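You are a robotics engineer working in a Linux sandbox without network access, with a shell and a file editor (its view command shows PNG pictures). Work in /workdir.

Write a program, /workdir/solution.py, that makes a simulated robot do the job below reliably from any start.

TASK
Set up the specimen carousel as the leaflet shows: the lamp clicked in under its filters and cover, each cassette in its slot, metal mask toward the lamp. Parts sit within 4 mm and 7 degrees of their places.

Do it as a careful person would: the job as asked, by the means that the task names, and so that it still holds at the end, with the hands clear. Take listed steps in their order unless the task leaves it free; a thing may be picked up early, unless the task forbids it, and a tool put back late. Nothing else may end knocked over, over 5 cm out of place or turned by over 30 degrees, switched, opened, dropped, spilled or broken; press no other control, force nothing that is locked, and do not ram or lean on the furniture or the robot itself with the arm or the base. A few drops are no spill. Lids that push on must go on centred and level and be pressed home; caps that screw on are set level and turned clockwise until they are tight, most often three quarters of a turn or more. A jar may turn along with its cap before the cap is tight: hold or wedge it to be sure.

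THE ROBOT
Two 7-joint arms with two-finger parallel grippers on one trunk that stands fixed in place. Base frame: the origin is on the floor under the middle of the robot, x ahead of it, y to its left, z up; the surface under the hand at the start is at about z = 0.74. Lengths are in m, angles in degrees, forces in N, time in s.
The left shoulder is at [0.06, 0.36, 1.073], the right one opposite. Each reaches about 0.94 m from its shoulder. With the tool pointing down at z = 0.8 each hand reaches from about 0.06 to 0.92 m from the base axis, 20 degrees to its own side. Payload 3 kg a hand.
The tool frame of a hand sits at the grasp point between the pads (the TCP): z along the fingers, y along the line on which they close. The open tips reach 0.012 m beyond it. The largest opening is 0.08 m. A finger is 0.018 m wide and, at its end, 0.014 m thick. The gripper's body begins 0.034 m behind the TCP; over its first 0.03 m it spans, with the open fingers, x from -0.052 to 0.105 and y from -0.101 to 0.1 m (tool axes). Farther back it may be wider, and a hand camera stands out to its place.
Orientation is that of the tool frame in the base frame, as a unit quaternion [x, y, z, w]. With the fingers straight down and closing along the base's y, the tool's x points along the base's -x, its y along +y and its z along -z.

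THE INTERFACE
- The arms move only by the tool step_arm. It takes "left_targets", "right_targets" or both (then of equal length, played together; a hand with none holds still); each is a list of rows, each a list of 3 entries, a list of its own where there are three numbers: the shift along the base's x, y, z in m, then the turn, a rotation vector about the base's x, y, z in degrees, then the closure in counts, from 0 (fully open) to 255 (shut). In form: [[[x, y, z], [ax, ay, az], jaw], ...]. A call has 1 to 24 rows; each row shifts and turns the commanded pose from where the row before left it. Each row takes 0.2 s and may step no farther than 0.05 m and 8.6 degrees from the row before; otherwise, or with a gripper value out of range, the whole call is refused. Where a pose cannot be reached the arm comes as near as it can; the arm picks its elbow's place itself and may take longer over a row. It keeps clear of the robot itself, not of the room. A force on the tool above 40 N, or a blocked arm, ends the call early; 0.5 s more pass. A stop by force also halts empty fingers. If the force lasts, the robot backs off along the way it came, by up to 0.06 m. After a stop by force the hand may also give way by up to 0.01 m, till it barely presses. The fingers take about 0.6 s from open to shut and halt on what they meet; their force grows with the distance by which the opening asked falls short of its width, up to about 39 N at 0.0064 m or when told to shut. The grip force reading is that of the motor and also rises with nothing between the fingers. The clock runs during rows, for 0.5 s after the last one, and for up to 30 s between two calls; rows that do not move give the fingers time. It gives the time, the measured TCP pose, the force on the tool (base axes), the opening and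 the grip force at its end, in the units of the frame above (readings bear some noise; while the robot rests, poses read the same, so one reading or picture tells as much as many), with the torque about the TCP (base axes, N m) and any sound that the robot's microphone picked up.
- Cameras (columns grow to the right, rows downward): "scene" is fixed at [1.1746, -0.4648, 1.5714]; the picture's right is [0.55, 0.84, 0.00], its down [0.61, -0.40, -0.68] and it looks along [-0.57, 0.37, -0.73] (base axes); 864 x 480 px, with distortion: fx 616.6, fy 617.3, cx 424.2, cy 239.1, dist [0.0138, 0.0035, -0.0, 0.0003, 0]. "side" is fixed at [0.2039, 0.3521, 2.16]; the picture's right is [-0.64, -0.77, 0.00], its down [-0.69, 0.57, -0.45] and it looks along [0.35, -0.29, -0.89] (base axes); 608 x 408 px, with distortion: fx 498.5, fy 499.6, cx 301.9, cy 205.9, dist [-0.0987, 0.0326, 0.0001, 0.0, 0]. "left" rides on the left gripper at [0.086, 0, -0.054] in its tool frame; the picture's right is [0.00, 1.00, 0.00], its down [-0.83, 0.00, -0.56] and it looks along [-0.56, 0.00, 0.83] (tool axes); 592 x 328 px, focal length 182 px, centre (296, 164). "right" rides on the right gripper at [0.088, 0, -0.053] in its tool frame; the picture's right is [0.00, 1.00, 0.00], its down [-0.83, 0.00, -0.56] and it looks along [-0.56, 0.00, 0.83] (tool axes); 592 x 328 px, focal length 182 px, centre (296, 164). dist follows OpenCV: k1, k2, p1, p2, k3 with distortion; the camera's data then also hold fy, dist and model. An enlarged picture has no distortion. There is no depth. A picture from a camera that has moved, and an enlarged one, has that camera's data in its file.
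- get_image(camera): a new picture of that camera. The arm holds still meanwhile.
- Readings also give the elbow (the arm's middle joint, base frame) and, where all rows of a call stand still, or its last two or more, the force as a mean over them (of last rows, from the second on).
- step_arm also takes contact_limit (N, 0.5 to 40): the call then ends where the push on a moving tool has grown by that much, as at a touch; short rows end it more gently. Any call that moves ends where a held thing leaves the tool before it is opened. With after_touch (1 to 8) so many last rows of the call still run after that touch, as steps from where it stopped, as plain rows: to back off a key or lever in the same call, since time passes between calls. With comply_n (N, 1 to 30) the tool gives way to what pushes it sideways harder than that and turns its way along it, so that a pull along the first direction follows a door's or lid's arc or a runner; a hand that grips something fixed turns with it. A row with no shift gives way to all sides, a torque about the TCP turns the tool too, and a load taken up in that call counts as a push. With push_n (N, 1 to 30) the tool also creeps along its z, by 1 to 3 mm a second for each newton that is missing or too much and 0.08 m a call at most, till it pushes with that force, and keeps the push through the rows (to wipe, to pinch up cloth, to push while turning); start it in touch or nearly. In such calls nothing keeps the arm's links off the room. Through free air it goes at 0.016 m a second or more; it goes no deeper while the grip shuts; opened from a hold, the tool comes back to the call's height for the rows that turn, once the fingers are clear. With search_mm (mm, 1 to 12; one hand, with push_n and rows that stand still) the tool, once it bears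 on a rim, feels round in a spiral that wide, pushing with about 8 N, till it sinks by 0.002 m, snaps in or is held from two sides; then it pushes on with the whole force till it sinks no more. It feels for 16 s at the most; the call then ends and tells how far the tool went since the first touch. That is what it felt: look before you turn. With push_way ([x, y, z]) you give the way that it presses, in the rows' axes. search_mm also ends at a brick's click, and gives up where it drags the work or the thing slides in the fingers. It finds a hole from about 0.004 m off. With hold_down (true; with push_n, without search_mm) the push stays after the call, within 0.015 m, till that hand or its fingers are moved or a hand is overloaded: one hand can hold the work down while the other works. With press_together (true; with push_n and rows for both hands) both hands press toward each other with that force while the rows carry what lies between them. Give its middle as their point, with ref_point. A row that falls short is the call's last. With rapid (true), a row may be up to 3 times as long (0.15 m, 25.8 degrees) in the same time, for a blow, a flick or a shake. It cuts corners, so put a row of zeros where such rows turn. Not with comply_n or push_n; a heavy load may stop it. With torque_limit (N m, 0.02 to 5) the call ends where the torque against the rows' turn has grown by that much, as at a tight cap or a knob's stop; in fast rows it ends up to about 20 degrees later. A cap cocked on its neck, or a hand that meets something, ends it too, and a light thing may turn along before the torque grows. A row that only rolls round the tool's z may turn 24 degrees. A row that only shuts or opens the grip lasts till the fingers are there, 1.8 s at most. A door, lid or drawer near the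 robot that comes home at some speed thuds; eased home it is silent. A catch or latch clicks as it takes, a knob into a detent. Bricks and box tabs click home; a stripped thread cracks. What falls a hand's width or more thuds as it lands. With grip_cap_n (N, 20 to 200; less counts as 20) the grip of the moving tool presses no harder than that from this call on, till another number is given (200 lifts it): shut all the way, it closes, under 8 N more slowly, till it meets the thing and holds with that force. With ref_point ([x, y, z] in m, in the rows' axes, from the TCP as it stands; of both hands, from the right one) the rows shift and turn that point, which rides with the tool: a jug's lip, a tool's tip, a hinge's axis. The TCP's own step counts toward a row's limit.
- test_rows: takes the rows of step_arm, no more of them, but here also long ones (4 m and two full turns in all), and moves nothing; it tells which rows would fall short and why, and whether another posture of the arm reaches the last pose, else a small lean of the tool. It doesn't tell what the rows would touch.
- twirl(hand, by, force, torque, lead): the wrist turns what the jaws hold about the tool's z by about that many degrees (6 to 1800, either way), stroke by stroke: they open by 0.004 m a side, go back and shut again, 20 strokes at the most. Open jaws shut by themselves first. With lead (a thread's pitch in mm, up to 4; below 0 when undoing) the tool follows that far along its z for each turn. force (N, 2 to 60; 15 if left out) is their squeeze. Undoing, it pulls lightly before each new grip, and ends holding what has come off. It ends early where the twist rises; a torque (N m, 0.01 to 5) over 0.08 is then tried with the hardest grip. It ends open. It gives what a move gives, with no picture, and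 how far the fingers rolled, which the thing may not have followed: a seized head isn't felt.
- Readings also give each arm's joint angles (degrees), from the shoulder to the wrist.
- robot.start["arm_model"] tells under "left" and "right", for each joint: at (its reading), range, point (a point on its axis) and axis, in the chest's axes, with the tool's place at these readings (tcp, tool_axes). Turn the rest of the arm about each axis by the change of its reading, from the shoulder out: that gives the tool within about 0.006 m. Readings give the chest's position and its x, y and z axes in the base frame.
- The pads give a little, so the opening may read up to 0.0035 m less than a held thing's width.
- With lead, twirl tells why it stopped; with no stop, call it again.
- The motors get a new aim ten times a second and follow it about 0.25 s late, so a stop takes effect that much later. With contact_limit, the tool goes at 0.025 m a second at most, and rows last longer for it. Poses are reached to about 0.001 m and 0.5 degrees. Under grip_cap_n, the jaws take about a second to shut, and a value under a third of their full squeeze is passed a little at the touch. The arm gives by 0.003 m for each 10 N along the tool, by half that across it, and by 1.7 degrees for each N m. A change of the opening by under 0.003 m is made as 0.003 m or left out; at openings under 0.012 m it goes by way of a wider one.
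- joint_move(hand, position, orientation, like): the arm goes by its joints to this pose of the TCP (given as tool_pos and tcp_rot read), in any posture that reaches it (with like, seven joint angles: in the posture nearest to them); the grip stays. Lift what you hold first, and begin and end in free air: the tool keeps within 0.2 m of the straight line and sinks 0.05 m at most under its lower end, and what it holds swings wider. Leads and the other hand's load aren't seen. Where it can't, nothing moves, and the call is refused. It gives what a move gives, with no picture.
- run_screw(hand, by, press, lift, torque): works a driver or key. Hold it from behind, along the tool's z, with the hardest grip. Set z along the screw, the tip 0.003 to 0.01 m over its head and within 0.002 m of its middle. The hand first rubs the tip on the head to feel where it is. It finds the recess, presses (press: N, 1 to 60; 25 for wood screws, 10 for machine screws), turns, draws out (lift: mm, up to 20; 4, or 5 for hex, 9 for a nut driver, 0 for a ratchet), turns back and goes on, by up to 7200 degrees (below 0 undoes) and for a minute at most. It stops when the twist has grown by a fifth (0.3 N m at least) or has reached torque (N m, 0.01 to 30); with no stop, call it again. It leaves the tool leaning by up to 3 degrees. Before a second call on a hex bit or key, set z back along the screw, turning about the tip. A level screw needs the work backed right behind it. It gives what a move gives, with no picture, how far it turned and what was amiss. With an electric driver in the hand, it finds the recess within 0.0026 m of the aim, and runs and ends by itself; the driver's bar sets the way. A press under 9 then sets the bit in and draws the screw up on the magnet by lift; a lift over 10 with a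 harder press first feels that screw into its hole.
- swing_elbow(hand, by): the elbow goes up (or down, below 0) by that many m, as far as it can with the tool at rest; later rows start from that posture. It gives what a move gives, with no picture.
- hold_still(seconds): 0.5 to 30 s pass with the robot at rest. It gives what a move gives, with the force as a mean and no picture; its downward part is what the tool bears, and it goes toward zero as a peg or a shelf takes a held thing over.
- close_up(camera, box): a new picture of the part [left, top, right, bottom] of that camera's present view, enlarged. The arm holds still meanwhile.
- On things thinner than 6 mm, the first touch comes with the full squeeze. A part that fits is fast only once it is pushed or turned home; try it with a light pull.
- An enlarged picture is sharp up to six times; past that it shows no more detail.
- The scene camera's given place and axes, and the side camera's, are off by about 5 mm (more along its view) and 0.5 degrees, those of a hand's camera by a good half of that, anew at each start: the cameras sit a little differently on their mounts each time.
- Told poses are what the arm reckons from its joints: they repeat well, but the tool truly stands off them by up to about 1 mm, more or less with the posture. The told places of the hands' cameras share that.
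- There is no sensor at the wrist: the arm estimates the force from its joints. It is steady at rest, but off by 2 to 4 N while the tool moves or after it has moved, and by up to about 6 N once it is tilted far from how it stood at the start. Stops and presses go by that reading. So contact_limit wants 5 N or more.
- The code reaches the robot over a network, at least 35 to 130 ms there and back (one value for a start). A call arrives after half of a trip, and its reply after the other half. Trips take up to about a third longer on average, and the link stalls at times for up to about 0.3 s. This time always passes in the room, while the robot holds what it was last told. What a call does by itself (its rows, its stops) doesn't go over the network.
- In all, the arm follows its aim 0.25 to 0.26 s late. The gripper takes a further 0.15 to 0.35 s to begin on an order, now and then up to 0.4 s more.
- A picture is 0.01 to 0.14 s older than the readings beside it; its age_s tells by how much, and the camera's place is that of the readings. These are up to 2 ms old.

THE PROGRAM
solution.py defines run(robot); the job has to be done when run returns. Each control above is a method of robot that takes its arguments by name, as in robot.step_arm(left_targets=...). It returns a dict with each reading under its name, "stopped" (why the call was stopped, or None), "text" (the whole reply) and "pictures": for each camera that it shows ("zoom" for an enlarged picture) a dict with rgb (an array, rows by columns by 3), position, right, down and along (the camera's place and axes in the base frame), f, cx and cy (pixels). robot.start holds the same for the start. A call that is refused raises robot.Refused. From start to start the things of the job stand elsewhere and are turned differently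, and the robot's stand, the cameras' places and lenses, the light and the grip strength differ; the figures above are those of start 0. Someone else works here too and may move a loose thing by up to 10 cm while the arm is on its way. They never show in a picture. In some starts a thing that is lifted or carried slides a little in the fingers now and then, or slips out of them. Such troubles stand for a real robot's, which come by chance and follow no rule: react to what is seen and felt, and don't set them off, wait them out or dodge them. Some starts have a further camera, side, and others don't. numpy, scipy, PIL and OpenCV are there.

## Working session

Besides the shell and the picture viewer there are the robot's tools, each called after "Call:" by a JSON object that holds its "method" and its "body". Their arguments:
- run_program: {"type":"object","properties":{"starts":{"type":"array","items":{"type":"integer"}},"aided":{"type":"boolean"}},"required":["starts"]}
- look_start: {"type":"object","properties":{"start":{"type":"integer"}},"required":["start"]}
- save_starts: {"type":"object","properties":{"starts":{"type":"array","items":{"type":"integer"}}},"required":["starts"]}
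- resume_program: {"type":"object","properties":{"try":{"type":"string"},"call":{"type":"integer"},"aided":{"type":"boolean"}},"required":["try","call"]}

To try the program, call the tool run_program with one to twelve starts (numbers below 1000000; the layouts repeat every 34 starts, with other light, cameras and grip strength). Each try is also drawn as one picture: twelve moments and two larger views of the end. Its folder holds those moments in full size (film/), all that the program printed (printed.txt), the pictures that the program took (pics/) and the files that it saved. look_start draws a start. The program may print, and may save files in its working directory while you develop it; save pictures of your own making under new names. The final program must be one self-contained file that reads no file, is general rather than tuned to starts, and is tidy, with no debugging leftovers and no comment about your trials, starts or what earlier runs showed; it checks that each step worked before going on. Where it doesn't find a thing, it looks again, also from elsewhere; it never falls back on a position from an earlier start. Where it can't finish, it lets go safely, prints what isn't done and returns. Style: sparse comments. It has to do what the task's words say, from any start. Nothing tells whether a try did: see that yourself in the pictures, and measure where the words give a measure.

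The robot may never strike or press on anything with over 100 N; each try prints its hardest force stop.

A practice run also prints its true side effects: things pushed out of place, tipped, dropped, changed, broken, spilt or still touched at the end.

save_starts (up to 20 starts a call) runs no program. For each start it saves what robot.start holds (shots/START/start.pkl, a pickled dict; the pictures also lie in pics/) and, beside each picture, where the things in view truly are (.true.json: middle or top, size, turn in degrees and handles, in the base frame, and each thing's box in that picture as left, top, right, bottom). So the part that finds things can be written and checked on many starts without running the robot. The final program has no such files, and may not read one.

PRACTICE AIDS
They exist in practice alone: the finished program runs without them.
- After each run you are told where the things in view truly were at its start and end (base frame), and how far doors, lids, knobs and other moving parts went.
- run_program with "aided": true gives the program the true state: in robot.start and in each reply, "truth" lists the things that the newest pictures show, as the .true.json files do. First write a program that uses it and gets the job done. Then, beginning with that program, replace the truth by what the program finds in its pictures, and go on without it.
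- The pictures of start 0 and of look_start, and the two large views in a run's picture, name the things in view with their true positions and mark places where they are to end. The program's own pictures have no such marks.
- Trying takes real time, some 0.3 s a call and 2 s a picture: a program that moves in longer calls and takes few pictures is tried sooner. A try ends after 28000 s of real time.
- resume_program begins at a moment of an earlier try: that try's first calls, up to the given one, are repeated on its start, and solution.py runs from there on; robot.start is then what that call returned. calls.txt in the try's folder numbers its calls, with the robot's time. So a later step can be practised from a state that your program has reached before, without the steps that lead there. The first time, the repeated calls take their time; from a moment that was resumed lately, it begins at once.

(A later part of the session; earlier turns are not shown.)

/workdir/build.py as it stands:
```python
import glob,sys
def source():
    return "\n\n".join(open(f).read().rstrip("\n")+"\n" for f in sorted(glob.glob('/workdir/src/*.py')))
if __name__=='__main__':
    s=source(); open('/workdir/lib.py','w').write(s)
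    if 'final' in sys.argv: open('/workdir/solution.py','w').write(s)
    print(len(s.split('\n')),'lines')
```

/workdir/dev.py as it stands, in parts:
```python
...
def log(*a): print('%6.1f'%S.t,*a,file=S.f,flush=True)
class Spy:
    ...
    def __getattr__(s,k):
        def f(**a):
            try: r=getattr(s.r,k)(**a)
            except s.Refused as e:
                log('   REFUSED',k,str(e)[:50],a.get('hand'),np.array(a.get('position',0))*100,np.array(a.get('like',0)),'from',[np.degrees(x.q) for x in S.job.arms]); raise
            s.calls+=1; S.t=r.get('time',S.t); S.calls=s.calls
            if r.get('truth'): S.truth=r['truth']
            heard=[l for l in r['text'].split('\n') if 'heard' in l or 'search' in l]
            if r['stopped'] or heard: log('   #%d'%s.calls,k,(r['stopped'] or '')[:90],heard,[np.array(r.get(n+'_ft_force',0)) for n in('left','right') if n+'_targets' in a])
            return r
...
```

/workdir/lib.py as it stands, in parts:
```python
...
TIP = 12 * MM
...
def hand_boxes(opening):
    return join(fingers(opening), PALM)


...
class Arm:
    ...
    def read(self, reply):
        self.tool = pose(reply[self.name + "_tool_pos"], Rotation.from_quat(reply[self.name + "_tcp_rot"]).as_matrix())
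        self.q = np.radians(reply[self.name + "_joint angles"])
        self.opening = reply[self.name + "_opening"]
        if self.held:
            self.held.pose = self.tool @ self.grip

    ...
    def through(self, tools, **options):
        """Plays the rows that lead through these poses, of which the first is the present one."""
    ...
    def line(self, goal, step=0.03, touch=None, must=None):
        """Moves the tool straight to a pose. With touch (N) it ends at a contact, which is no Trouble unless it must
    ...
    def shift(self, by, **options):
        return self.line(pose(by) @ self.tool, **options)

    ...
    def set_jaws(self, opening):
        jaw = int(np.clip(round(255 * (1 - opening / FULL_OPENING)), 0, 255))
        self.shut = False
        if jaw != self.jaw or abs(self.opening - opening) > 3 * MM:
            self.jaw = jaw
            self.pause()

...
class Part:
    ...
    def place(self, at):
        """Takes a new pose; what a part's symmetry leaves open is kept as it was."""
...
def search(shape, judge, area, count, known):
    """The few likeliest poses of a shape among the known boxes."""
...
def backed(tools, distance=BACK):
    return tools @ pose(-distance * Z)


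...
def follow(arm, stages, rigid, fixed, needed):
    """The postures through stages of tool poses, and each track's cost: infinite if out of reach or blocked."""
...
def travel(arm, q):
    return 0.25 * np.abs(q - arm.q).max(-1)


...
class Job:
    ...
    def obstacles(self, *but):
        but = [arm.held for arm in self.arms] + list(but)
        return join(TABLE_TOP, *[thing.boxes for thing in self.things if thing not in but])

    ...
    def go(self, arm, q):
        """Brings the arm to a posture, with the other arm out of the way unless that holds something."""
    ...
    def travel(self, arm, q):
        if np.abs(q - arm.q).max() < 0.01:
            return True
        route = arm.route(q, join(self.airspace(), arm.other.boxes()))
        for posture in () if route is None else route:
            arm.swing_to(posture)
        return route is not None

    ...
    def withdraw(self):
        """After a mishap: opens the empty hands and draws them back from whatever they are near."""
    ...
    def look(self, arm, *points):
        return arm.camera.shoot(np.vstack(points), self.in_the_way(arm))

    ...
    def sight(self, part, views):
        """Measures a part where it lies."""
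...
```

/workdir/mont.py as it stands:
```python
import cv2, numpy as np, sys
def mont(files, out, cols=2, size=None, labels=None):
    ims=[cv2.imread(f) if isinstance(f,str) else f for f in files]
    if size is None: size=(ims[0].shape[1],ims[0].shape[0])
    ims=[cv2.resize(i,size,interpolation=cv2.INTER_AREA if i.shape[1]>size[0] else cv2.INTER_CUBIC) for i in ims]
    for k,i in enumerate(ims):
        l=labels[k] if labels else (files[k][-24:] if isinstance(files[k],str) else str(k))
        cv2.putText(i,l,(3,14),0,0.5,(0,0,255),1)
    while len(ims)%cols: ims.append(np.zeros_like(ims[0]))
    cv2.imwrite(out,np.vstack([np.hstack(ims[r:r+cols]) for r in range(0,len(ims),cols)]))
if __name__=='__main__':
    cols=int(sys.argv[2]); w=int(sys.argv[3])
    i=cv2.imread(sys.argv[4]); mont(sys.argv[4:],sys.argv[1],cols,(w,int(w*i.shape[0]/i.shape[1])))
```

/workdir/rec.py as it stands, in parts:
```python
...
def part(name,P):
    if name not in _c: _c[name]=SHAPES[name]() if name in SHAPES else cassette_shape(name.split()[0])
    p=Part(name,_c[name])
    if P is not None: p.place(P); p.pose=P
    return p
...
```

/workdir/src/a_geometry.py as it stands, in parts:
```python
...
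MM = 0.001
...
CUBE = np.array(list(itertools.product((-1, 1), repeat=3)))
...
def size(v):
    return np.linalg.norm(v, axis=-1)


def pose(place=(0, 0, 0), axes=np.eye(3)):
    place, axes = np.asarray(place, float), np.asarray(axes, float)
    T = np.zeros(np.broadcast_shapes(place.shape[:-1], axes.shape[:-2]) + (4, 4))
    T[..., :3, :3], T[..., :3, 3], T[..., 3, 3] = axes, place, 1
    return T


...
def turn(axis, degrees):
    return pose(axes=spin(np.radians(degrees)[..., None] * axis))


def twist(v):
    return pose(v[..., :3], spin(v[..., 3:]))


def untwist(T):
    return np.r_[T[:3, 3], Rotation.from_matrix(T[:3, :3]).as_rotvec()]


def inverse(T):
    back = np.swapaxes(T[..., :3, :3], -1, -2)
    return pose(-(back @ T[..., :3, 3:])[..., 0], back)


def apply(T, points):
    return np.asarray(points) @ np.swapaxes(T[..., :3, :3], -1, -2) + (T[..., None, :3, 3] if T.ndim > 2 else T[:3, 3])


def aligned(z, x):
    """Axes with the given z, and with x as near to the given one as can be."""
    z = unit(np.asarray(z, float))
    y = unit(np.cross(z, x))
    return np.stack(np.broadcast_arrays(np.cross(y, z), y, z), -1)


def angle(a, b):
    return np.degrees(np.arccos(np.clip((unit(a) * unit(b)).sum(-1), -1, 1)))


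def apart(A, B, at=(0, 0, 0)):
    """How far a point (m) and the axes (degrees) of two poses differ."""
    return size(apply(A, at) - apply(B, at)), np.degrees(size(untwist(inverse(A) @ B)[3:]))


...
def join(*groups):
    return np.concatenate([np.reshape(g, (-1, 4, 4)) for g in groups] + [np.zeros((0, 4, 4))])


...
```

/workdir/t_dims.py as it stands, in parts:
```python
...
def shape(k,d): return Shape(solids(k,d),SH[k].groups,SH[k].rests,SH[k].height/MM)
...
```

View /workdir/v/b.png

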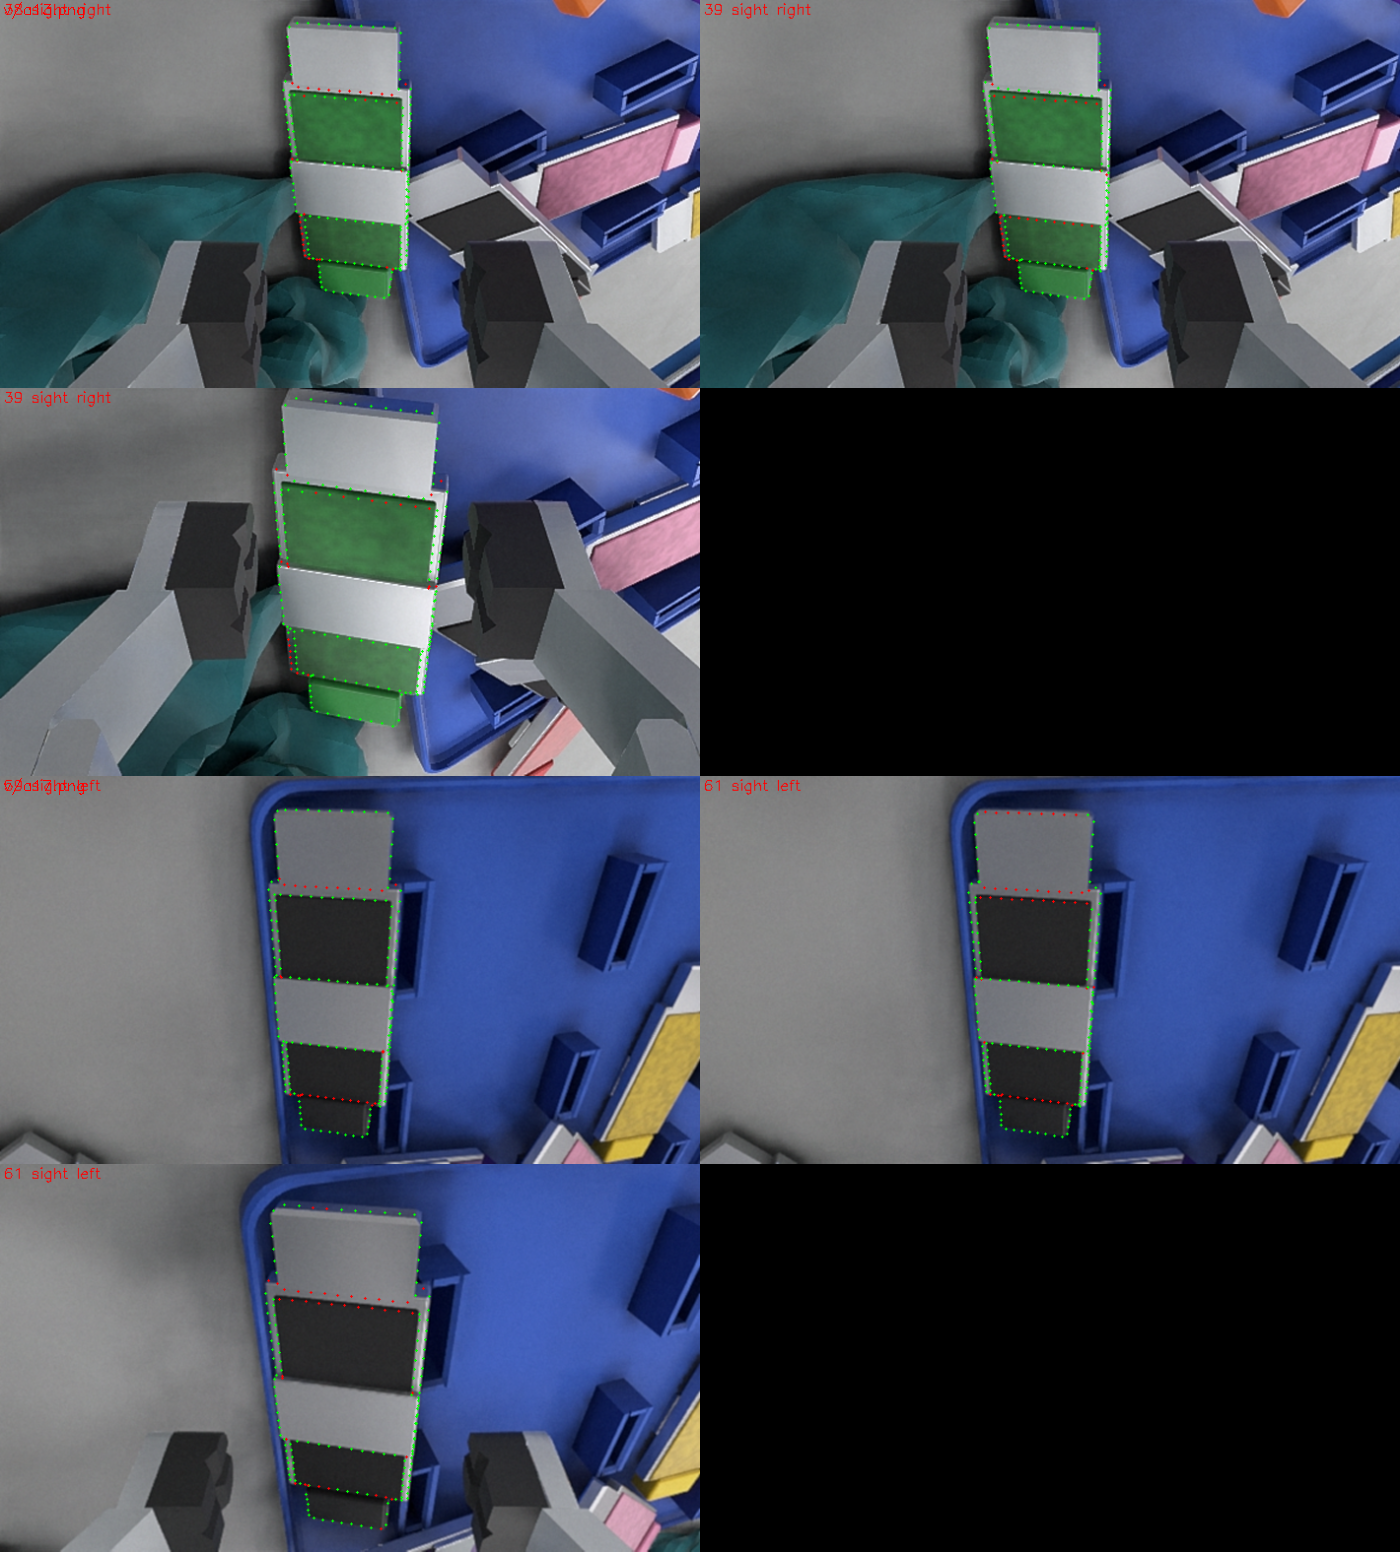

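```bash
cd /workdir; awk '$1>=640 && $1<=725' runs/020_start5/log.txt | cut -c1-170; echo; awk '$1>=920 && $1<=970' runs/020_start18/log.txt | cut -c1-170; grep -n "blue" runs/020_start18/log.txt | head -5 | cut -c1-170; cat src/e_vision.py
```

```text
 642.6   89 sight_load yellow s0.60 q0.54/0.54 n168 moved 1.2 0.3 err [ 0.9  0.2 -0.2] tilt 0.6/1 yaw 0.3 
 642.6     line_up [  0.6  -1.1 -22.9] 0.7 deg carousel s0.24 q0.47/0.47 n169 -0.0001
 643.9   90 sight_load yellow s0.59 q0.54/0.54 n171 moved 0.7 0.3 err [ 1.1 -0.5 -0.2] tilt 0.8/1 yaw -0.4 
 643.9     line_up [ -0.   -0.2 -20.9] 0.3 deg carousel s0.24 q0.46/0.46 n172 0.0
 648.2    #494 step_arm stopped in row 12 (right hand): the force on the tool changed by as much as was asked; the [] [array([0.3, 0.6, 0.8])]
 648.2     pressed, to go [ 0.1 -0.9  0.2]
 653.2   91 inspect yellow s0.65 q0.54/0.54 n166 moved 0.9 1.5 err [ 0.1  0.  -0.1] tilt 0.5/0 yaw 0.1 
 653.2 MOVE #499 teal cassette []
 660.2   92 sight teal s0.30 q0.20/0.20 n167 moved 0.0 0.0 err [ 0.2  0.2 -0.6] tilt 0.4/0 yaw 0.0 UNSURE
 660.2 !! the teal cassette isn't where it was
 660.2 MOVE #503 teal cassette []
 679.7 stock  cloth 22
 692.7   94 sight teal s0.43 q0.20/0.20 n167 moved 0.0 0.0 err [ 0.6  0.1 -0.4] tilt 0.1/0 yaw -0.0 UNSURE
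 692.7 !! the teal cassette isn't where it was
 692.7 MOVE #538 teal cassette []
 713.7 stock  cloth 22
 720.0   96 sight teal s0.41 q0.19/0.19 n167 moved 0.0 0.0 err [ 0.8  0.3 -0.6] tilt 0.2/0 yaw -0.1 UNSURE
 720.0 !! the teal cassette isn't where it was
 720.0 MOVE #573 teal cassette []

 924.7   132 sight_load pink s0.29 q0.44/0.44 n174 moved 0.8 0.5 err [0.  0.1 0.8] tilt 0.4/1 yaw -0.2 
 924.7     line_up [  0.6   0.8 -22.9] 0.6 deg carousel s0.59 q0.42/0.42 n212 -0.0
 925.8   133 sight_load pink s0.30 q0.45/0.45 n174 moved 0.4 0.3 err [0.1 0.5 0.4] tilt 1.0/1 yaw -0.5 
 925.8     line_up [  0.1   0.1 -20.5] 0.4 deg carousel s0.61 q0.42/0.42 n213 -0.0001
 930.0    #778 step_arm stopped in row 13 (left hand): the force on the tool changed by as much as was asked; the  [] [array([ 1.5, -2.4,  0.9])]
 930.0     pressed, to go [-0.1  0.4  0.7]
 933.6   134 inspect pink s0.31 q0.51/0.51 n166 moved 0.7 1.3 err [-0.4  0.1  1. ] tilt 0.2/0 yaw 0.2 
 933.6 MOVE #782 blue cassette []
 933.6 !! no hand gets at the blue cassette
 933.6 MOVE #782 blue cassette []
 949.3 stock  cloth 23
 949.3 !! no hand gets at the blue cassette
 949.3 MOVE #806 blue cassette []
 967.2 stock  cloth 26
 967.2 !! no hand gets at the blue cassette
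 967.2 MOVE #830 blue cassette []
273: 933.6 MOVE #782 blue cassette []
274: 933.6 !! no hand gets at the blue cassette
275: 933.6 MOVE #782 blue cassette []
277: 949.3 !! no hand gets at the blue cassette
278: 949.3 MOVE #806 blue cassette []
# ---------------------------------------------------------------- finding and measuring

COVERED = 150
AREA = np.array([[0.28, -0.72], [1.02, 0.72]])


class Judge:
    """Scores poses of a shape by how its spots land on their paints. A spot that may be covered neither fits nor
    misses, but the telling paint has to show where no known thing and no large patch of it explains it."""

    def __init__(self, shape, views, known):
        self.views = views
        groups = shape.groups + [[("", *row[1:]) for row in shape.telling]]
        rows = [(g, *row) for g, group in enumerate(groups) for row in group]
        names = sorted({row[1] for row in rows})
        self.points, self.normals = (np.float32(np.concatenate([row[k] for row in rows])) for k in (2, 3))
        group, layer, weight = np.concatenate(
            [[(g, names.index(paint), w)] * len(points) for g, paint, points, _, w in rows]).T
        self.layer = layer.astype(np.int32)
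        self.weights = np.float32((group[:, None] == np.arange(len(groups))) * weight[:, None])
        self.powers = np.r_[np.full(len(shape.groups), 1 / len(shape.groups)), 0.3]
        self.maps = []
        for view in views:
            covered = view.cover(join(view.blockers, *[part.boxes[part.shape.underlay:] for part in known]))
            floor = np.uint8(COVERED * np.maximum(covered, view.paint_map("teal") / 255 * ("teal" not in names)))
            layers = []
            for name in names:
                paint = name or shape.telling[0][0]
                layer = np.maximum(view.paint_map(paint), floor * bool(name))
                if paint in PAINT:
                    taken = view.cover(join(view.blockers, *[part.pose @ boxes for part in known for other, boxes
                                                             in part.shape.painted if ALIKE[other, PAINT[paint]]]))
                    if not name and paint in ("black", "ink", "teal", "metal"):
                        taken |= cv2.dilate(cv2.blur(layer, (121, 121)), np.ones((61, 61))) > 170
                        taken = cv2.dilate(np.uint8(taken), np.ones((5, 5))) > 0 if paint == "metal" else taken
                    layer[taken] = np.minimum(layer[taken], COVERED if name else 30)
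                layers.append(layer)
            self.maps.append(np.array(layers))

    def __call__(self, poses, only=None):
        hits = np.zeros((len(poses), self.weights.shape[1]), np.float32)
        seen = hits + 0.15 * self.weights.sum(0)
        for view, maps in zip(self.views, self.maps):
            if only not in (None, view):
                continue
            T = np.float32(inverse(view.pose) @ poses)
            x, y, z = (T[:, k, :3] @ self.points.T + T[:, k, 3:] for k in range(3))
            eye = inverse(T)[:, :3, 3].astype(np.float32)
            facing = unit(eye) @ self.normals.T + np.float32(size(self.normals) == 0)
            centre, f = np.float32((view.centre + 0.5) * view.shrink), np.float32(view.f * view.shrink)
            z = f / np.maximum(z, 0.01)
            u, v = (x * z + centre[0]).astype(np.int32), (y * z + centre[1]).astype(np.int32)
            _, height, width = maps.shape
            weight = np.clip(2.5 * facing - 0.25, 0, 1) * ((u > 0) & (u < width) & (v > 0) & (v < height))
            found = maps.take((self.layer * height + v) * width + u, mode="clip")
            hits += (found * weight) @ self.weights / 255
            seen += weight @ self.weights
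        return np.prod((hits / seen + 0.05) ** self.powers, axis=1)


def guesses(shape, view, found, area, count):
    """Poses at rest that put a spot of the shape's telling paint on a pixel of that paint."""
    rows, columns = np.nonzero(found > COVERED)
    rays = view.rays((np.c_[columns, rows] + 0.5) / view.shrink - 0.5)
    ground = view.eye + rays * (TABLE + 0.03 - view.eye[2]) / np.minimum(rays[:, 2:], -1e-3)
    chance = ((ground[:, :2] > area[0]) & (ground[:, :2] < area[1])).all(1) * 1.0
    if not chance.any():
        return join()
    chance /= cv2.blur(found, (31, 31))[rows, columns] + 30.0
    chance *= cv2.blur(view.paint_map("metal"), (31, 31))[rows, columns] + 10.0
    rays = rays[RANDOM.choice(len(rays), count, p=chance / chance.sum())]
    kinds = RANDOM.choice(len(shape.rests), count, p=[rest[0] for rest in shape.rests])
    tilt, spread, low, high = np.array([(t, s, *h) for _, t, s, h in shape.rests], float)[kinds].T
    roll = 180 * RANDOM.integers(2, size=count) + 1.5 * spread * RANDOM.normal(size=count)
    poses = turn(Z, 360 * RANDOM.random(count)) @ turn(Y, tilt + spread * RANDOM.normal(size=count)) @ turn(Z, roll)
    points = np.concatenate([row[1] for row in shape.telling])
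    lever = (poses[:, :3, :3] @ (points[RANDOM.integers(len(points), size=count)] - shape.middle)[..., None])[..., 0]
    height = TABLE + RANDOM.uniform(low, high) * MM + lever[:, 2]
    middle = view.eye + rays * ((height - view.eye[2]) / rays[:, 2])[:, None] - lever
    poses[:, :3, 3] = middle - poses[:, :3, :3] @ shape.middle
    return poses


def distinct(shape, poses, scores, count, gap=0.012, crowd=99):
    """The best poses, leaving out those close to a better one, and with no more than `crowd` in any one place."""
    marks = apply(poses, shape.middle + [(0, 0, shape.height / 2), (0, 0, -shape.height / 2), (0.01, 0, 0)])
    order, kept = np.argsort(-scores)[:6000], []
    company = np.zeros(len(poses))
    while len(order) and len(kept) < count:
        kept.append(order[0])
        away = size(marks[order] - marks[order[0]])
        company[order] += away[:, 2] < 0.05
        order = order[(away[:, :3 - shape.is_round].max(1) > gap) & (company[order] < crowd)]
    return poses[kept], scores[kept]


def climb(shape, judge, poses, steps, tries=20):
    """Improves each pose by random steps of the given sizes (m)."""
    freedom = np.minimum(shape.leeway / FREE, 1) * [1, 1, 0.7, 1.5, 1.5, 1] / ([1] * 3 + [shape.radius] * 3)
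    for step in steps:
        moves = RANDOM.normal(size=(len(poses), tries, 6)) * freedom * step
        moves *= RANDOM.random(moves.shape) < 0.6
        moves[:, 0] = 0
        middles = pose(apply(poses, shape.middle[None]))
        trials = middles @ twist(moves) @ inverse(middles) @ poses[:, None]
        if not shape.upright:
            trials[:, 1:4] = poses[:, None] @ shape.flips[1:]
            lowest = (trials[..., 2, :3] @ shape.corners.T).min(-1) + trials[..., 2, 3]
            trials[..., 2, 3] += np.maximum(0, TABLE - 3 * MM - lowest)
        scores = judge(trials.reshape(-1, 4, 4)).reshape(-1, tries)
        poses = trials[np.arange(len(poses)), scores.argmax(1)]
    return poses, scores.max(1)


def search(shape, judge, area, count, known):
    """The few likeliest poses of a shape among the known boxes."""
    poses = [join()]
    for view, maps in zip(judge.views, judge.maps):
        tried = guesses(shape, view, maps[0], area, count)
        poses.append(tried[np.argsort(-judge(tried, view))[:count // 15]])
    poses = join(*poses)
    if not shape.upright:
        poses = poses[clearance(pose(apply(poses, shape.middle[None])) @ box(1, 1, 1), known) > -0.012]
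    if not len(poses):
        return poses
    kept = 6 + count // 5000
    poses, _ = distinct(shape, poses, judge(poses), 9 * kept, crowd=25)
    poses, _ = distinct(shape, *climb(shape, judge, poses, np.array([8, 6, 5, 4, 4, 3]) * MM), 2 * kept, crowd=6)
    poses, scores = climb(shape, judge, poses, np.array([4, 3, 3, 2, 2, 1.5, 1, 1]) * MM, 40)
    poses, scores = distinct(shape, poses, scores, kept, crowd=3)
    return poses[scores > 0.7 * scores[0]]


def outline(shape, at, view, known):
    """The points of a shape's edges that the view shows, the outward normals there, and their paints."""
    points, tangent, first, second = np.swapaxes(shape.edges, 0, 1)
    ray = apply(inverse(at), view.eye) - points
    a, b = (first * ray).sum(1), (second * ray).sum(1)
    keep = np.where(shape.crease, a > 0, a * b < 0)
    normal = unit(np.cross(tangent, ray))[keep]
    normal *= np.sign((normal * (first * ~shape.crease[:, None] + second)[keep]).sum(1))[:, None]
    points, normal, crease = apply(at, points[keep]), normal @ at[:3, :3].T, shape.crease[keep]
    shown = view.holds(view.project(points), 4)
    others = join(known, view.blockers)
    if shown.any():
        way = unit(points[shown].mean(0) - view.eye)
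        off_ray = size(np.cross(others[:, :3, 3] - view.eye, way)) - np.linalg.norm(others[:, :3, :3], axis=(1, 2))
        others = others[off_ray < size(np.cross(points[shown] - view.eye, way)).max()]
        shown[shown] = ~(hidden(view.eye, (points + 0.3 * MM * normal)[shown], at @ shape.boxes) & ~crease[shown]
                         | hidden(view.eye, points[shown], others, 1.5 * MM))
    return points[shown], normal[shown], shape.paints[keep][shown]


def edges_near(view, points, normals, paints, reach):
    """How far along each normal the picture has an edge of that paint, how good it is, and a pixel's size."""
    pixels = view.project(points)
    across = (view.project(points + 1e-4 * normals) - pixels) / 1e-4
    grain = np.maximum(1 / size(across), 0.15 * MM)
    half = int(np.ceil(max(reach / np.median(grain), 1.5) * 2))
    steps = np.arange(-half - 4, half + 5) / 2
    colours = view.colours(pixels[:, None] + (across * grain[:, None])[:, None] * steps[:, None])
    match = MATCH[paints[:, None], colour_codes(colours)]
    slope = size(colours[:, 4:] - colours[:, :-4])
    before, here, after = slope[:, 1:-3], slope[:, 2:-2], slope[:, 3:-1]
    inside = np.maximum(match[:, :-8], match[:, 1:-7])
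    light = colours.min(2)
    likely = np.where(paints[:, None] == PAINT["white"], light[:, 2:-6] > light[:, 6:-2], inside * (1 - 0.6 * match[:, 8:]))
    good = ((here >= before) & (here > after)) * here ** 2 / (here ** 2 + 18 ** 2) * likely
    best = np.arange(len(points)), (good * np.exp(-(2 * steps[4:-4] / half) ** 2)).argmax(1)
    peak = 0.5 * (after[best] - before[best]) / np.maximum(2 * here[best] - before[best] - after[best], 1e-6)
    return (steps[4:-4][best[1]] + np.clip(peak, -1, 1) / 2) * grain, good[best], grain


def rates(points, normals, frame):
    """How far the points move along their normals for a small twist in a frame."""
    normals = normals @ frame[:3, :3]
    return np.c_[normals, np.cross(apply(inverse(frame), points), normals)]


SLIDES = join([pose((x * MM, 0, z * MM)) @ turn(Y, pitch) for x in range(-15, 16, 3) for z in range(-9, 16, 3)
               for pitch in range(-39, 40, 3)])


class Fit:
    """A pose fitted to the edges in some views. Its prior is the given pose, give or take `leeway` in `frame`."""

    def __init__(self, shape, start, views, known, leeway=FREE, frame=None, reaches=(4, 3, 2, 1.2, 0.8), cameras=()):
        frame = pose(apply(start, shape.middle)) if frame is None else frame
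        views = [view for view in views if view.holds(view.project(apply(start, shape.corners))).any()]
        slip = np.full(3 * len(views), (0.6 if len(views) > 1 else 0.01) * MM)
        stiffness = 1 / np.concatenate([leeway, slip] + [spread((3, 3, 6), 0.4)] * len(cameras)) ** 2
        x = np.concatenate([np.zeros(6), 0 * slip] + [untwist(camera.offset) for camera in cameras])
        self.pose = start
        for reach in np.array(reaches) * MM:
            rows, misses, goods, grains = [np.zeros((0, len(x)))], [[]], [[]], [[]]
            for k, view in enumerate(views):
                points, normals, paints = outline(shape, self.pose, view, known)
                if len(points):
                    miss, good, grain = edges_near(view, points + x[6 + 3 * k:9 + 3 * k], normals, paints, reach)
                    rows.append(np.hstack([rates(points, normals, frame)] + [normals * (v is view) for v in views] + [
                        -rates(points, normals, view.pose) * (view.camera is camera) for camera in cameras]))
                    misses.append(miss), goods.append(good), grains.append(grain)
            J, miss, good, grain = map(np.concatenate, (rows, misses, goods, grains))
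            step = np.zeros(len(x))
            for width in (1, 0.5, 0.3, 0.3):
                noise = grain + 0.3 * MM
                weight = good / noise ** 2 / (1 + ((miss - J @ step) / (width * reach + 0.3 * grain)) ** 2)
                information = J.T @ (J * weight[:, None]) + np.diag(stiffness)
                step = np.linalg.solve(information, J.T @ (weight * miss) - stiffness * x)
            x += step
            self.pose = frame @ twist(x[:6]) @ inverse(frame) @ start
            for camera, offset in zip(cameras, x[6 + len(slip):].reshape(-1, 6)):
                camera.offset = twist(offset)
        self.count = len(miss)
        matched = good * np.exp(-((miss - J @ step) / (0.35 * MM + 0.6 * grain)) ** 2)
        self.quality = matched.sum() / (len(miss) + 15)
        self.latest = matched[len(miss) - len(misses[-1]):].sum() / (len(misses[-1]) + 15)
        self.slips = dict(zip(views, x[6:6 + len(slip)].reshape(-1, 3)))


class Finder:
    """Looks for a shape in some views, among known things. Each way gives the fit of most merit, or None."""

    def __init__(self, shape, views, known):
        self.shape, self.views = shape, views
        self.judge = Judge(shape, views, known)
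        self.boxes = join(*[part.boxes for part in known])

    def best(self, poses, leeway, frame=None, rival=None):
        fits = [Fit(self.shape, start, self.views, self.boxes, leeway, frame) for start in poses]
        for fit in fits:
            sunk = TABLE - apply(fit.pose, self.shape.corners)[:, 2].min()
            crushed = -clearance((fit.pose @ self.shape.boxes)[None], self.boxes)[0]
            clashes = not self.shape.upright and max(sunk, crushed) > 6 * MM
            fit.score = self.judge(fit.pose[None])[0] * (0.7 if clashes else 1)
            fit.merit = fit.score ** 2 * fit.quality * min(1, fit.quality / 0.3) ** 2
        if rival:
            fits = [rival] + [fit for fit in fits if fit.merit > 1.1 * rival.merit and fit.quality > rival.quality + 0.02]
        return max(fits, key=lambda fit: fit.merit, default=None)

    def along(self, fit, leeway):
        """Tries the shape slid along its axis and turned over, which long edges alone don't tell apart."""
        if not fit or not len(self.shape.variants):
            return fit
        slid = fit.pose @ self.shape.variants
        slid, _ = distinct(self.shape, slid, self.judge(slid), 4, 0.007)
        return self.best(climb(self.shape, self.judge, slid, [1.5 * MM] * 2)[0], leeway, rival=fit)

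    def near(self, at):
        fit = self.best([at], np.minimum(NEARBY, self.shape.leeway))
        if fit.quality < 0.4 and fit.count:
            starts, _ = climb(self.shape, self.judge, join(at, at, at), np.array([4, 3, 2, 2, 1]) * MM, 30)
            fit = self.best(starts, self.shape.leeway, rival=fit)
        return fit

    def anywhere(self, area=AREA, count=8000, ghosts=(), hints=()):
        poses = search(self.shape, self.judge, area, count, self.boxes)
        if len(hints):
            poses = join(poses, hints[np.argsort(-self.judge(hints))[:2]])
        poses = [at for at in poses if all(differ(at, ghost, 0.015, 20, self.shape.middle) for ghost in ghosts)]
        return self.along(self.best(poses, self.shape.leeway), self.shape.leeway)

    def in_hand(self, at, tool):
        pads = tool @ pose(5 * MM * Z)
        fit = self.best([at], self.shape.play, pads)
        slid = pads @ SLIDES @ inverse(pads) @ at
        slid, _ = distinct(self.shape, slid, self.judge(slid), 3, 0.005)
        other = self.best(slid, self.shape.play, pads, rival=fit)
        return other if other.quality > fit.quality + 0.15 * self.shape.is_round else fit


def possible(fit):
    return fit.score > 0.42 and fit.quality > 0.2 or fit.quality > 0.42


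def likely(fit):
    return fit.score > 0.55 and fit.quality > 0.24


def certain(fit):
    return fit.score > 0.55 and fit.quality > 0.29 and fit.merit > 0.125


def borne_out(fit):
    """Whether a fit that began where the thing was expected shows it to be there."""
    return fit.quality > 0.25 and fit.score > 0.25 or fit.quality > 0.42


def around(point, reach):
    return point[:2] + [[-reach], [reach]]
```

```bash
cd /workdir; python3 rec.py 020_start5 92 94
```

```text
(no output)
```

View /workdir/v/a.png

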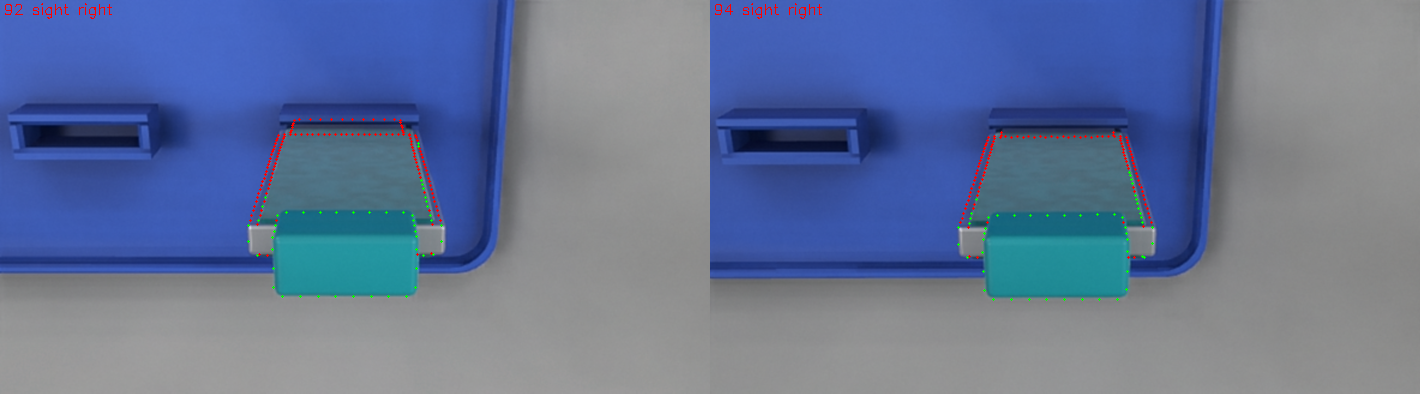

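```bash
cd /workdir; cat > t_stat.py <<'E'
import glob,re,sys,collections
rows=[]
for f in sorted(glob.glob('runs/0*/log.txt')):
    if int(f[5:8])<int(sys.argv[1]): continue
    L=open(f).read().split('\n')
    for i,l in enumerate(L):
        m=re.search(r'close_on #\d+ (\w+) (\w+) cassette cost ([\d.]+) w (\d+) open (\d+) tip \[(.*?)\] z \[(.*?)\]',l)
        if not m: continue
        out='ok'
        for k in L[i+1:i+40]:
            if 'close_on' in k or 'pressed' in k or 'put_down' in k or 'hand_over' in k: break
            if '!!' in k: out=k.split('!!')[1].strip().replace(m[2]+' cassette','').replace('the ','')[:28]; break
        rows.append((float(m[3]),out,f[5:-8],m[2],m[4],m[5],m[6],m[7]))
for lo,hi in((0,1.5),(1.5,2.5),(2.5,3.5),(3.5,4.5),(4.5,6),(6,8),(8,99)):
    c=collections.Counter(r[1] for r in rows if lo<=r[0]<hi); print(lo,hi,dict(c))
E
python3 t_stat.py 15; cat ts.sh; cat t_s.py
```

```text
0 1.5 {'ok': 143, ' slipped out of left hand': 2, ' slipped out of right hand': 4, 'fingers missed ': 2, " isn't where it was": 3}
1.5 2.5 {'ok': 34}
2.5 3.5 {'ok': 12}
3.5 4.5 {'ok': 9, 'fingers missed ': 2, ' slipped out of right hand': 1, "carousel isn't where it was": 1}
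4.5 6 {'ok': 9, " can't be made out in left h": 1, 'fingers missed ': 6}
6 8 {'fingers missed ': 1, ' has shifted': 1, " isn't where it was": 2}
8 99 {'ok': 3, 'fingers missed ': 10}
export OMP_NUM_THREADS=1 OPENBLAS_NUM_THREADS=1
echo $@ | tr ' ' '\n' | xargs -P2 -I{} python3 t_s.py {}
# replays the survey search on recorded stock views: t_s.py RUN[:n] ...
from rec import *
import time,json
class J(Job):
    def __init__(j):
        A=Arm.__init__; Arm.__init__=lambda s,r,n:setattr(s,'held',None); Job.__init__(j,None); Arm.__init__=A
def truth_err(p,T):
    key={'lamp':'xenon','cover':'cover','narrow filter':'narrow','wide filter':'wide'}.get(p.name,p.name.split()[-1])
    c=[t for t in T if key in t['name']]
    if key=='cassette' and len(c)==9: c=[c[RING.index(p.name.split()[0])]]
    return min([size(p.middle-t['centre']) for t in c],default=0)*1e3
if __name__=='__main__':
  for a in sys.argv[1:]:
    d=load(a.split(':')[0],int((a+':1').split(':')[1])); j=J(); t=time.process_time(); n={}
    st=int(rundir(a.split(':')[0]).split('start')[-1])%34
    T=json.load(open('shots/%d/pics/000_scene.true.json'%st)); T=T if isinstance(T,list) else T.get('things',T)
    if len(d['truth'])>=14: T=d['truth']
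    def lk(t,*x):
        f=Job.likeliest(j,t,*x); n.setdefault(t,[]).append(f); return f
    j.likeliest=lk
    j.seek([j.carousel,j.leaflet],d['V']); j.take_stock(d['V']); o=[] if j.rack.sure else ['NO RACK']
    for p in j.parts+[j.carousel,j.leaflet]:
        F=n[p]; e=truth_err(p,T) if p.sure and p in j.parts else 0
        if len(F)>1 or e>3 or not F[-1] or F[-1].merit<0.15: o.append('%s%s %s%s'%(p.name.split()[0],('^' if p.looks is not p.shape else '') if p.sure else '??',','.join('%.2f/%.2f'%(f.score,f.quality) if f else '-' for f in F),' ERR%.0f'%e if e>3 else ''))
    print(a,'%.0fs'%(time.process_time()-t),' | '.join(o),flush=True)
```

```bash
cd /workdir; cat src/a_geometry.py | sed -n 1,151p | grep -E "^def |^[A-Z_, ]+ =|^class|\"\"\"" ; cat > xs.py <<'E'
import dev
from dev import log,S
from lib import *
PRESSES = join([turn(Z, face) @ pose((3.3 * MM, 0, 60 * MM)) @ turn(Z, lean) @ pose(axes=aligned(-X, flip * Y))
    @ pose(-(TIP + 9 * MM * np.tan(np.radians(abs(lean)))) * Z) for face in (0, 180) for lean in (0,-15, 15) for flip in (1, -1)])
def drag(j,part,motion,push=6,opening=0.04):
    tools=part.pose@PRESSES; tools=tools[angle(tools[:,:3,2],-Z)<40]
    best=None
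    for arm in j.arms:
        q,c=follow(arm,[tools,motion@tools,backed(tools)],hand_boxes(opening),j.obstacles(part),0)
        c=c+angle(tools[:,:3,2],-Z)/20+travel(arm,q[:,-1])
        if not best or c.min()<best[0]: best=c.min(),arm,tools[c.argmin()],q[c.argmin()]
    c,arm,tool,q=best; log('drag',arm.name,c,angle(tool[:3,2],-Z))
    arm.set_jaws(opening); j.go(arm,q[-1]); arm.line(backed(tool,0.012)); arm.line(backed(tool,-0.006),step=0.002,touch=5)
    log('touch at',(arm.tool-tool)[:3,3]*1e3)
    before=part.pose; t0=arm.tool; m=pose(part.middle)
    tw=untwist(inverse(m)@motion@m); n=int(max(size(tw[:3])/0.004,np.degrees(size(tw[3:]))/3))+2
    r=arm.through(m@twist(np.linspace(0,1,n)[:,None]*tw)@inverse(m)@t0,push_n=push,push_way=[0,0,-1])
    log(r['text'][:300].replace('\n',' | ')); log('end off',(arm.tool-motion@t0)[:3,3]*1e3,r[arm.name+'_ft_force'])
    arm.shift(0.07*Z); part.place(motion@before)
    try: j.sight(part,[j.look(arm,part.middle+CUBE*(0.1,0.1,0.01))])
    except Trouble as t: log(t)
    log('vs expected',(part.middle-apply(motion@before,part.shape.middle))*1e3,apart(part.pose,motion@before)[1],'moved',(part.middle-apply(before,part.shape.middle))*1e3)
def about(part,d,a): m=pose(part.middle); return pose(d)@m@turn(Z,a)@inverse(m)
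def j13(j,robot):
    p=j.cassettes[0]; j.withdraw()
    out=p.pose[:3,1]*np.sign(p.pose[:3,1]@(p.middle-j.rack.middle)); out[2]=0
    a=25*np.sign(np.cross(-p.pose[:3,2],out)[2])
    drag(j,p,about(p,0.02*out,a))
    drag(j,p,about(p,-0.04*p.pose[:3,2]*[1,1,0],0),push=4)
    drag(j,p,about(p,0*out,a),push=10)
E
cat > solution.py <<'E'
import sys; sys.path.insert(0,'/workdir')
import dev,xs
def run(robot): dev.run(robot,state=('020_start13',272),job=xs.j13)
E
python3 build.py
```

```text
"""Sets up the light-fastness carousel as its leaflet shows.
"""
MM = 0.001
TABLE = 0.74
X, Y, Z = np.eye(3)
CUBE = np.array(list(itertools.product((-1, 1), repeat=3)))
RANDOM = np.random.default_rng(1)
class Trouble(Exception):
    """A step didn't work; the caller looks again and retries."""
def unit(v):
def size(v):
def pose(place=(0, 0, 0), axes=np.eye(3)):
    T = np.zeros(np.broadcast_shapes(place.shape[:-1], axes.shape[:-2]) + (4, 4))
def spin(vector):
def turn(axis, degrees):
def twist(v):
def untwist(T):
def inverse(T):
def apply(T, points):
def aligned(z, x):
    """Axes with the given z, and with x as near to the given one as can be."""
def angle(a, b):
def apart(A, B, at=(0, 0, 0)):
    """How far a point (m) and the axes (degrees) of two poses differ."""
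def differ(A, B, gap, tilt, at=(0, 0, 0)):
def heading(degrees):
def azimuth(v):
def box(x, y, z):
    """A box from its ranges in mm (a number stands for +/-), as the map of the cube [-1, 1] onto it."""
def drum(radius, z, sides=4):
def join(*groups):
def gaps(A, B):
    """Separating-axis distance of the boxes A[i] and B[i]; below zero they overlap."""
    R = back @ (B[:, :3, :3] / hb[:, None])
    C = np.abs(R)
def clearance(movers, fixed, enough=0.03):
    """For each set of boxes in movers (n, k, 4, 4): its least distance from the fixed boxes."""
def hidden(eye, points, boxes, slack=0.7 * MM):
    """Which points have a box between them and the eye."""
2008 lines
```

Call:
{"method": "resume_program", "body": {"try": "020_start13", "call": 272, "aided": true}}

```text
start 13: the program ran to its end; ended at 360 s after 21 calls; force stops 1, the hardest at 40 N; side effects: none; picture: runs/021_start13/film.png
truly, at the start (base frame, m): specimen carousel middle [0.71, 0.072, 0.769], turned -87.0 degrees; panel cassette middle [0.729, -0.294, 0.767], turned -61.0 degrees; swatch cassette middle [0.847, -0.271, 0.753], turned 70.0 degrees; swatch cassette middle [0.674, -0.339, 0.754], turned -104.0 degrees; swatch cassette middle [0.82, -0.134, 0.755], turned 179.0 degrees; swatch cassette middle [0.673, -0.132, 0.753], turned -10.0 degrees; swatch cassette middle [0.607, -0.219, 0.764], turned -159.0 degrees; swatch cassette middle [0.748, -0.118, 0.754], turned -15.0 degrees; swatch cassette middle [0.745, -0.233, 0.751], turned 168.0 degrees; swatch cassette middle [0.587, -0.35, 0.749], turned -108.0 degrees; narrow filter middle [0.657, 0.211, 0.792], turned -6.0 degrees; wide filter middle [0.6, 0.358, 0.801], turned -91.0 degrees; lamp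 cover middle [0.702, 0.289, 0.759], turned -84.0 degrees; xenon lamp middle [0.705, 0.356, 0.791], turned -91.0 degrees; parts tray middle [0.674, 0.302, 0.749], turned -91.0 degrees; teal t-shirt middle [0.728, -0.447, 0.77], its own corners (two of the hem, then the upper outer ends) [[0.74, -0.478, 0.749], [0.747, -0.452, 0.741], [0.814, -0.387, 0.741], [0.629, -0.473, 0.741]], the middle of its top edge [0.711, -0.403, 0.742], 21% lying open
truly, at the end (base frame, m): specimen carousel middle [0.71, 0.072, 0.769], turned -87.0 degrees; panel cassette middle [0.727, -0.284, 0.765], turned -64.0 degrees; swatch cassette middle [0.846, -0.266, 0.753], turned 66.0 degrees; swatch cassette middle [0.65, -0.352, 0.745], turned -70.0 degrees; swatch cassette middle [0.821, -0.127, 0.755], turned 177.0 degrees; swatch cassette middle [0.674, -0.122, 0.753], turned -11.0 degrees; swatch cassette middle [0.606, -0.206, 0.764], turned -160.0 degrees; swatch cassette middle [0.749, -0.109, 0.754], turned -16.0 degrees; swatch cassette middle [0.744, -0.223, 0.751], turned 167.0 degrees; swatch cassette middle [0.45, 0.0, 0.746], turned -30.0 degrees; narrow filter middle [0.712, 0.073, 0.829], turned -14.0 degrees; wide filter middle [0.712, 0.072, 0.831], turned -66.0 degrees; lamp cover middle [0.713, 0.073, 0.893], turned -89.0 degrees; xenon lamp middle [0.712, 0.072, 0.83], turned -112.0 degrees; teal t-shirt middle [0.733, -0.447, 0.769], its own corners (two of the hem, then the upper outer ends) [[0.744, -0.478, 0.748], [0.748, -0.452, 0.741], [0.815, -0.386, 0.741], [0.629, -0.475, 0.741]], the middle of its top edge [0.711, -0.403, 0.742], 21% lying open; parts tray middle [0.701, -0.2, 0.75], turned -94.0 degrees
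```

```bash
cd /workdir; cut -c1-420 runs/021_start13/log.txt
```

```text
 329.4 drag right 1.3827606587078765 20.660603068954575
 336.9    #5 step_arm stopped in row 8 (right hand): the force on the tool changed by as much as was asked; the  [] [array([-0.2, -1.7,  0.9])]
 336.9 touch at [-0.1 -0.2  1. ]
 339.6    #6 step_arm stopped in row 9 (right hand): the force on the tool passed its limit at 40 N (the reading [] [array([ 0.2, -1. , -0.3])]
 339.6 time: 339.6 | left_tool_pos: [0.3608, 0.4997, 1.1598] | left_tcp_rot: [0.373, 0.928, 0.001, 0.002] | left_ft_force: [0.3, -1.0, -0.3] | left_moment: [0.13, -0.08, 0.05] | left_opening: 0.0299 | left_grasp_force: 0.1 | left_joint angles: [-25.1, -41.9, 0.1, 143.6, 0.1, 78.2, -68.8] | left_elbow: [-0.076, 0.2961, 1.3
 339.6 end off [-0.4 -1.1 -5. ] [0.2, -1.0, -0.3]
 340.8   1 sight green s0.60 q0.49/0.49 n192 moved 5.9 18.4 err [-0.1 -0.1  0.4] tilt 89.8/89 yaw 0.5 
 340.8 vs expected [ 0.5  4.3 -4. ] 18.421256701846698 moved [ -2.7 -11.6  -4. ]
 340.8 drag right 0.29475206494251915 4.091625492132615
 346.2    #11 step_arm stopped in row 8 (right hand): the force on the tool changed by as much as was asked; the  [] [array([ 0.3, -0.1,  2.6])]
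 346.2 touch at [ 0.9 -0.6  0.9]
 348.9 time: 348.9 | left_tool_pos: [0.3607, 0.4998, 1.1598] | left_tcp_rot: [0.373, 0.928, 0.001, 0.002] | left_ft_force: [-0.4, -1.5, -1.0] | left_moment: [0.25, -0.16, 0.02] | left_opening: 0.0299 | left_grasp_force: 0.0 | left_joint angles: [-25.1, -41.9, 0.1, 143.6, 0.1, 78.2, -68.8] | left_elbow: [-0.076, 0.2961, 1.
 348.9 end off [-0.1  1.1 -4.2] [3.9, 2.3, 3.1]
 350.1   2 sight green s0.75 q0.60/0.60 n193 moved 17.7 19.0 err [ 0.1  0.3 -0.2] tilt 89.2/88 yaw 0.2 
 350.1 vs expected [17.   1.8 -4.6] 18.985878674048468 moved [-22.8  -2.6  -4.6]
 350.1 drag right 0.8284849409871764 15.128976314353952
 355.4    #17 step_arm stopped in row 8 (right hand): the force on the tool changed by as much as was asked; the  [] [array([ 1.3, -2.2,  0.8])]
 355.4 touch at [ 0.6 -0.   1.8]
 357.9 time: 357.9 | left_tool_pos: [0.3606, 0.4997, 1.1598] | left_tcp_rot: [0.373, 0.928, 0.001, 0.002] | left_ft_force: [-1.1, -0.3, -0.1] | left_moment: [0.13, -0.1, 0.14] | left_opening: 0.0299 | left_grasp_force: 0.0 | left_joint angles: [-25.0, -41.9, 0.1, 143.6, 0.1, 78.2, -68.8] | left_elbow: [-0.076, 0.2961, 1.3
 357.9 end off [ 1.2 -3.7 -0.9] [-0.6, -5.9, 10.3]
 359.9   3 sight green s0.53 q0.57/0.57 n184 moved 2.7 10.2 err [-0.   0.  -0.4] tilt 89.0/88 yaw 1.0 
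 359.9 vs expected [-0.1  2.7 -0.1] 10.21148862321215 moved [-0.1  2.7 -0.1]
```

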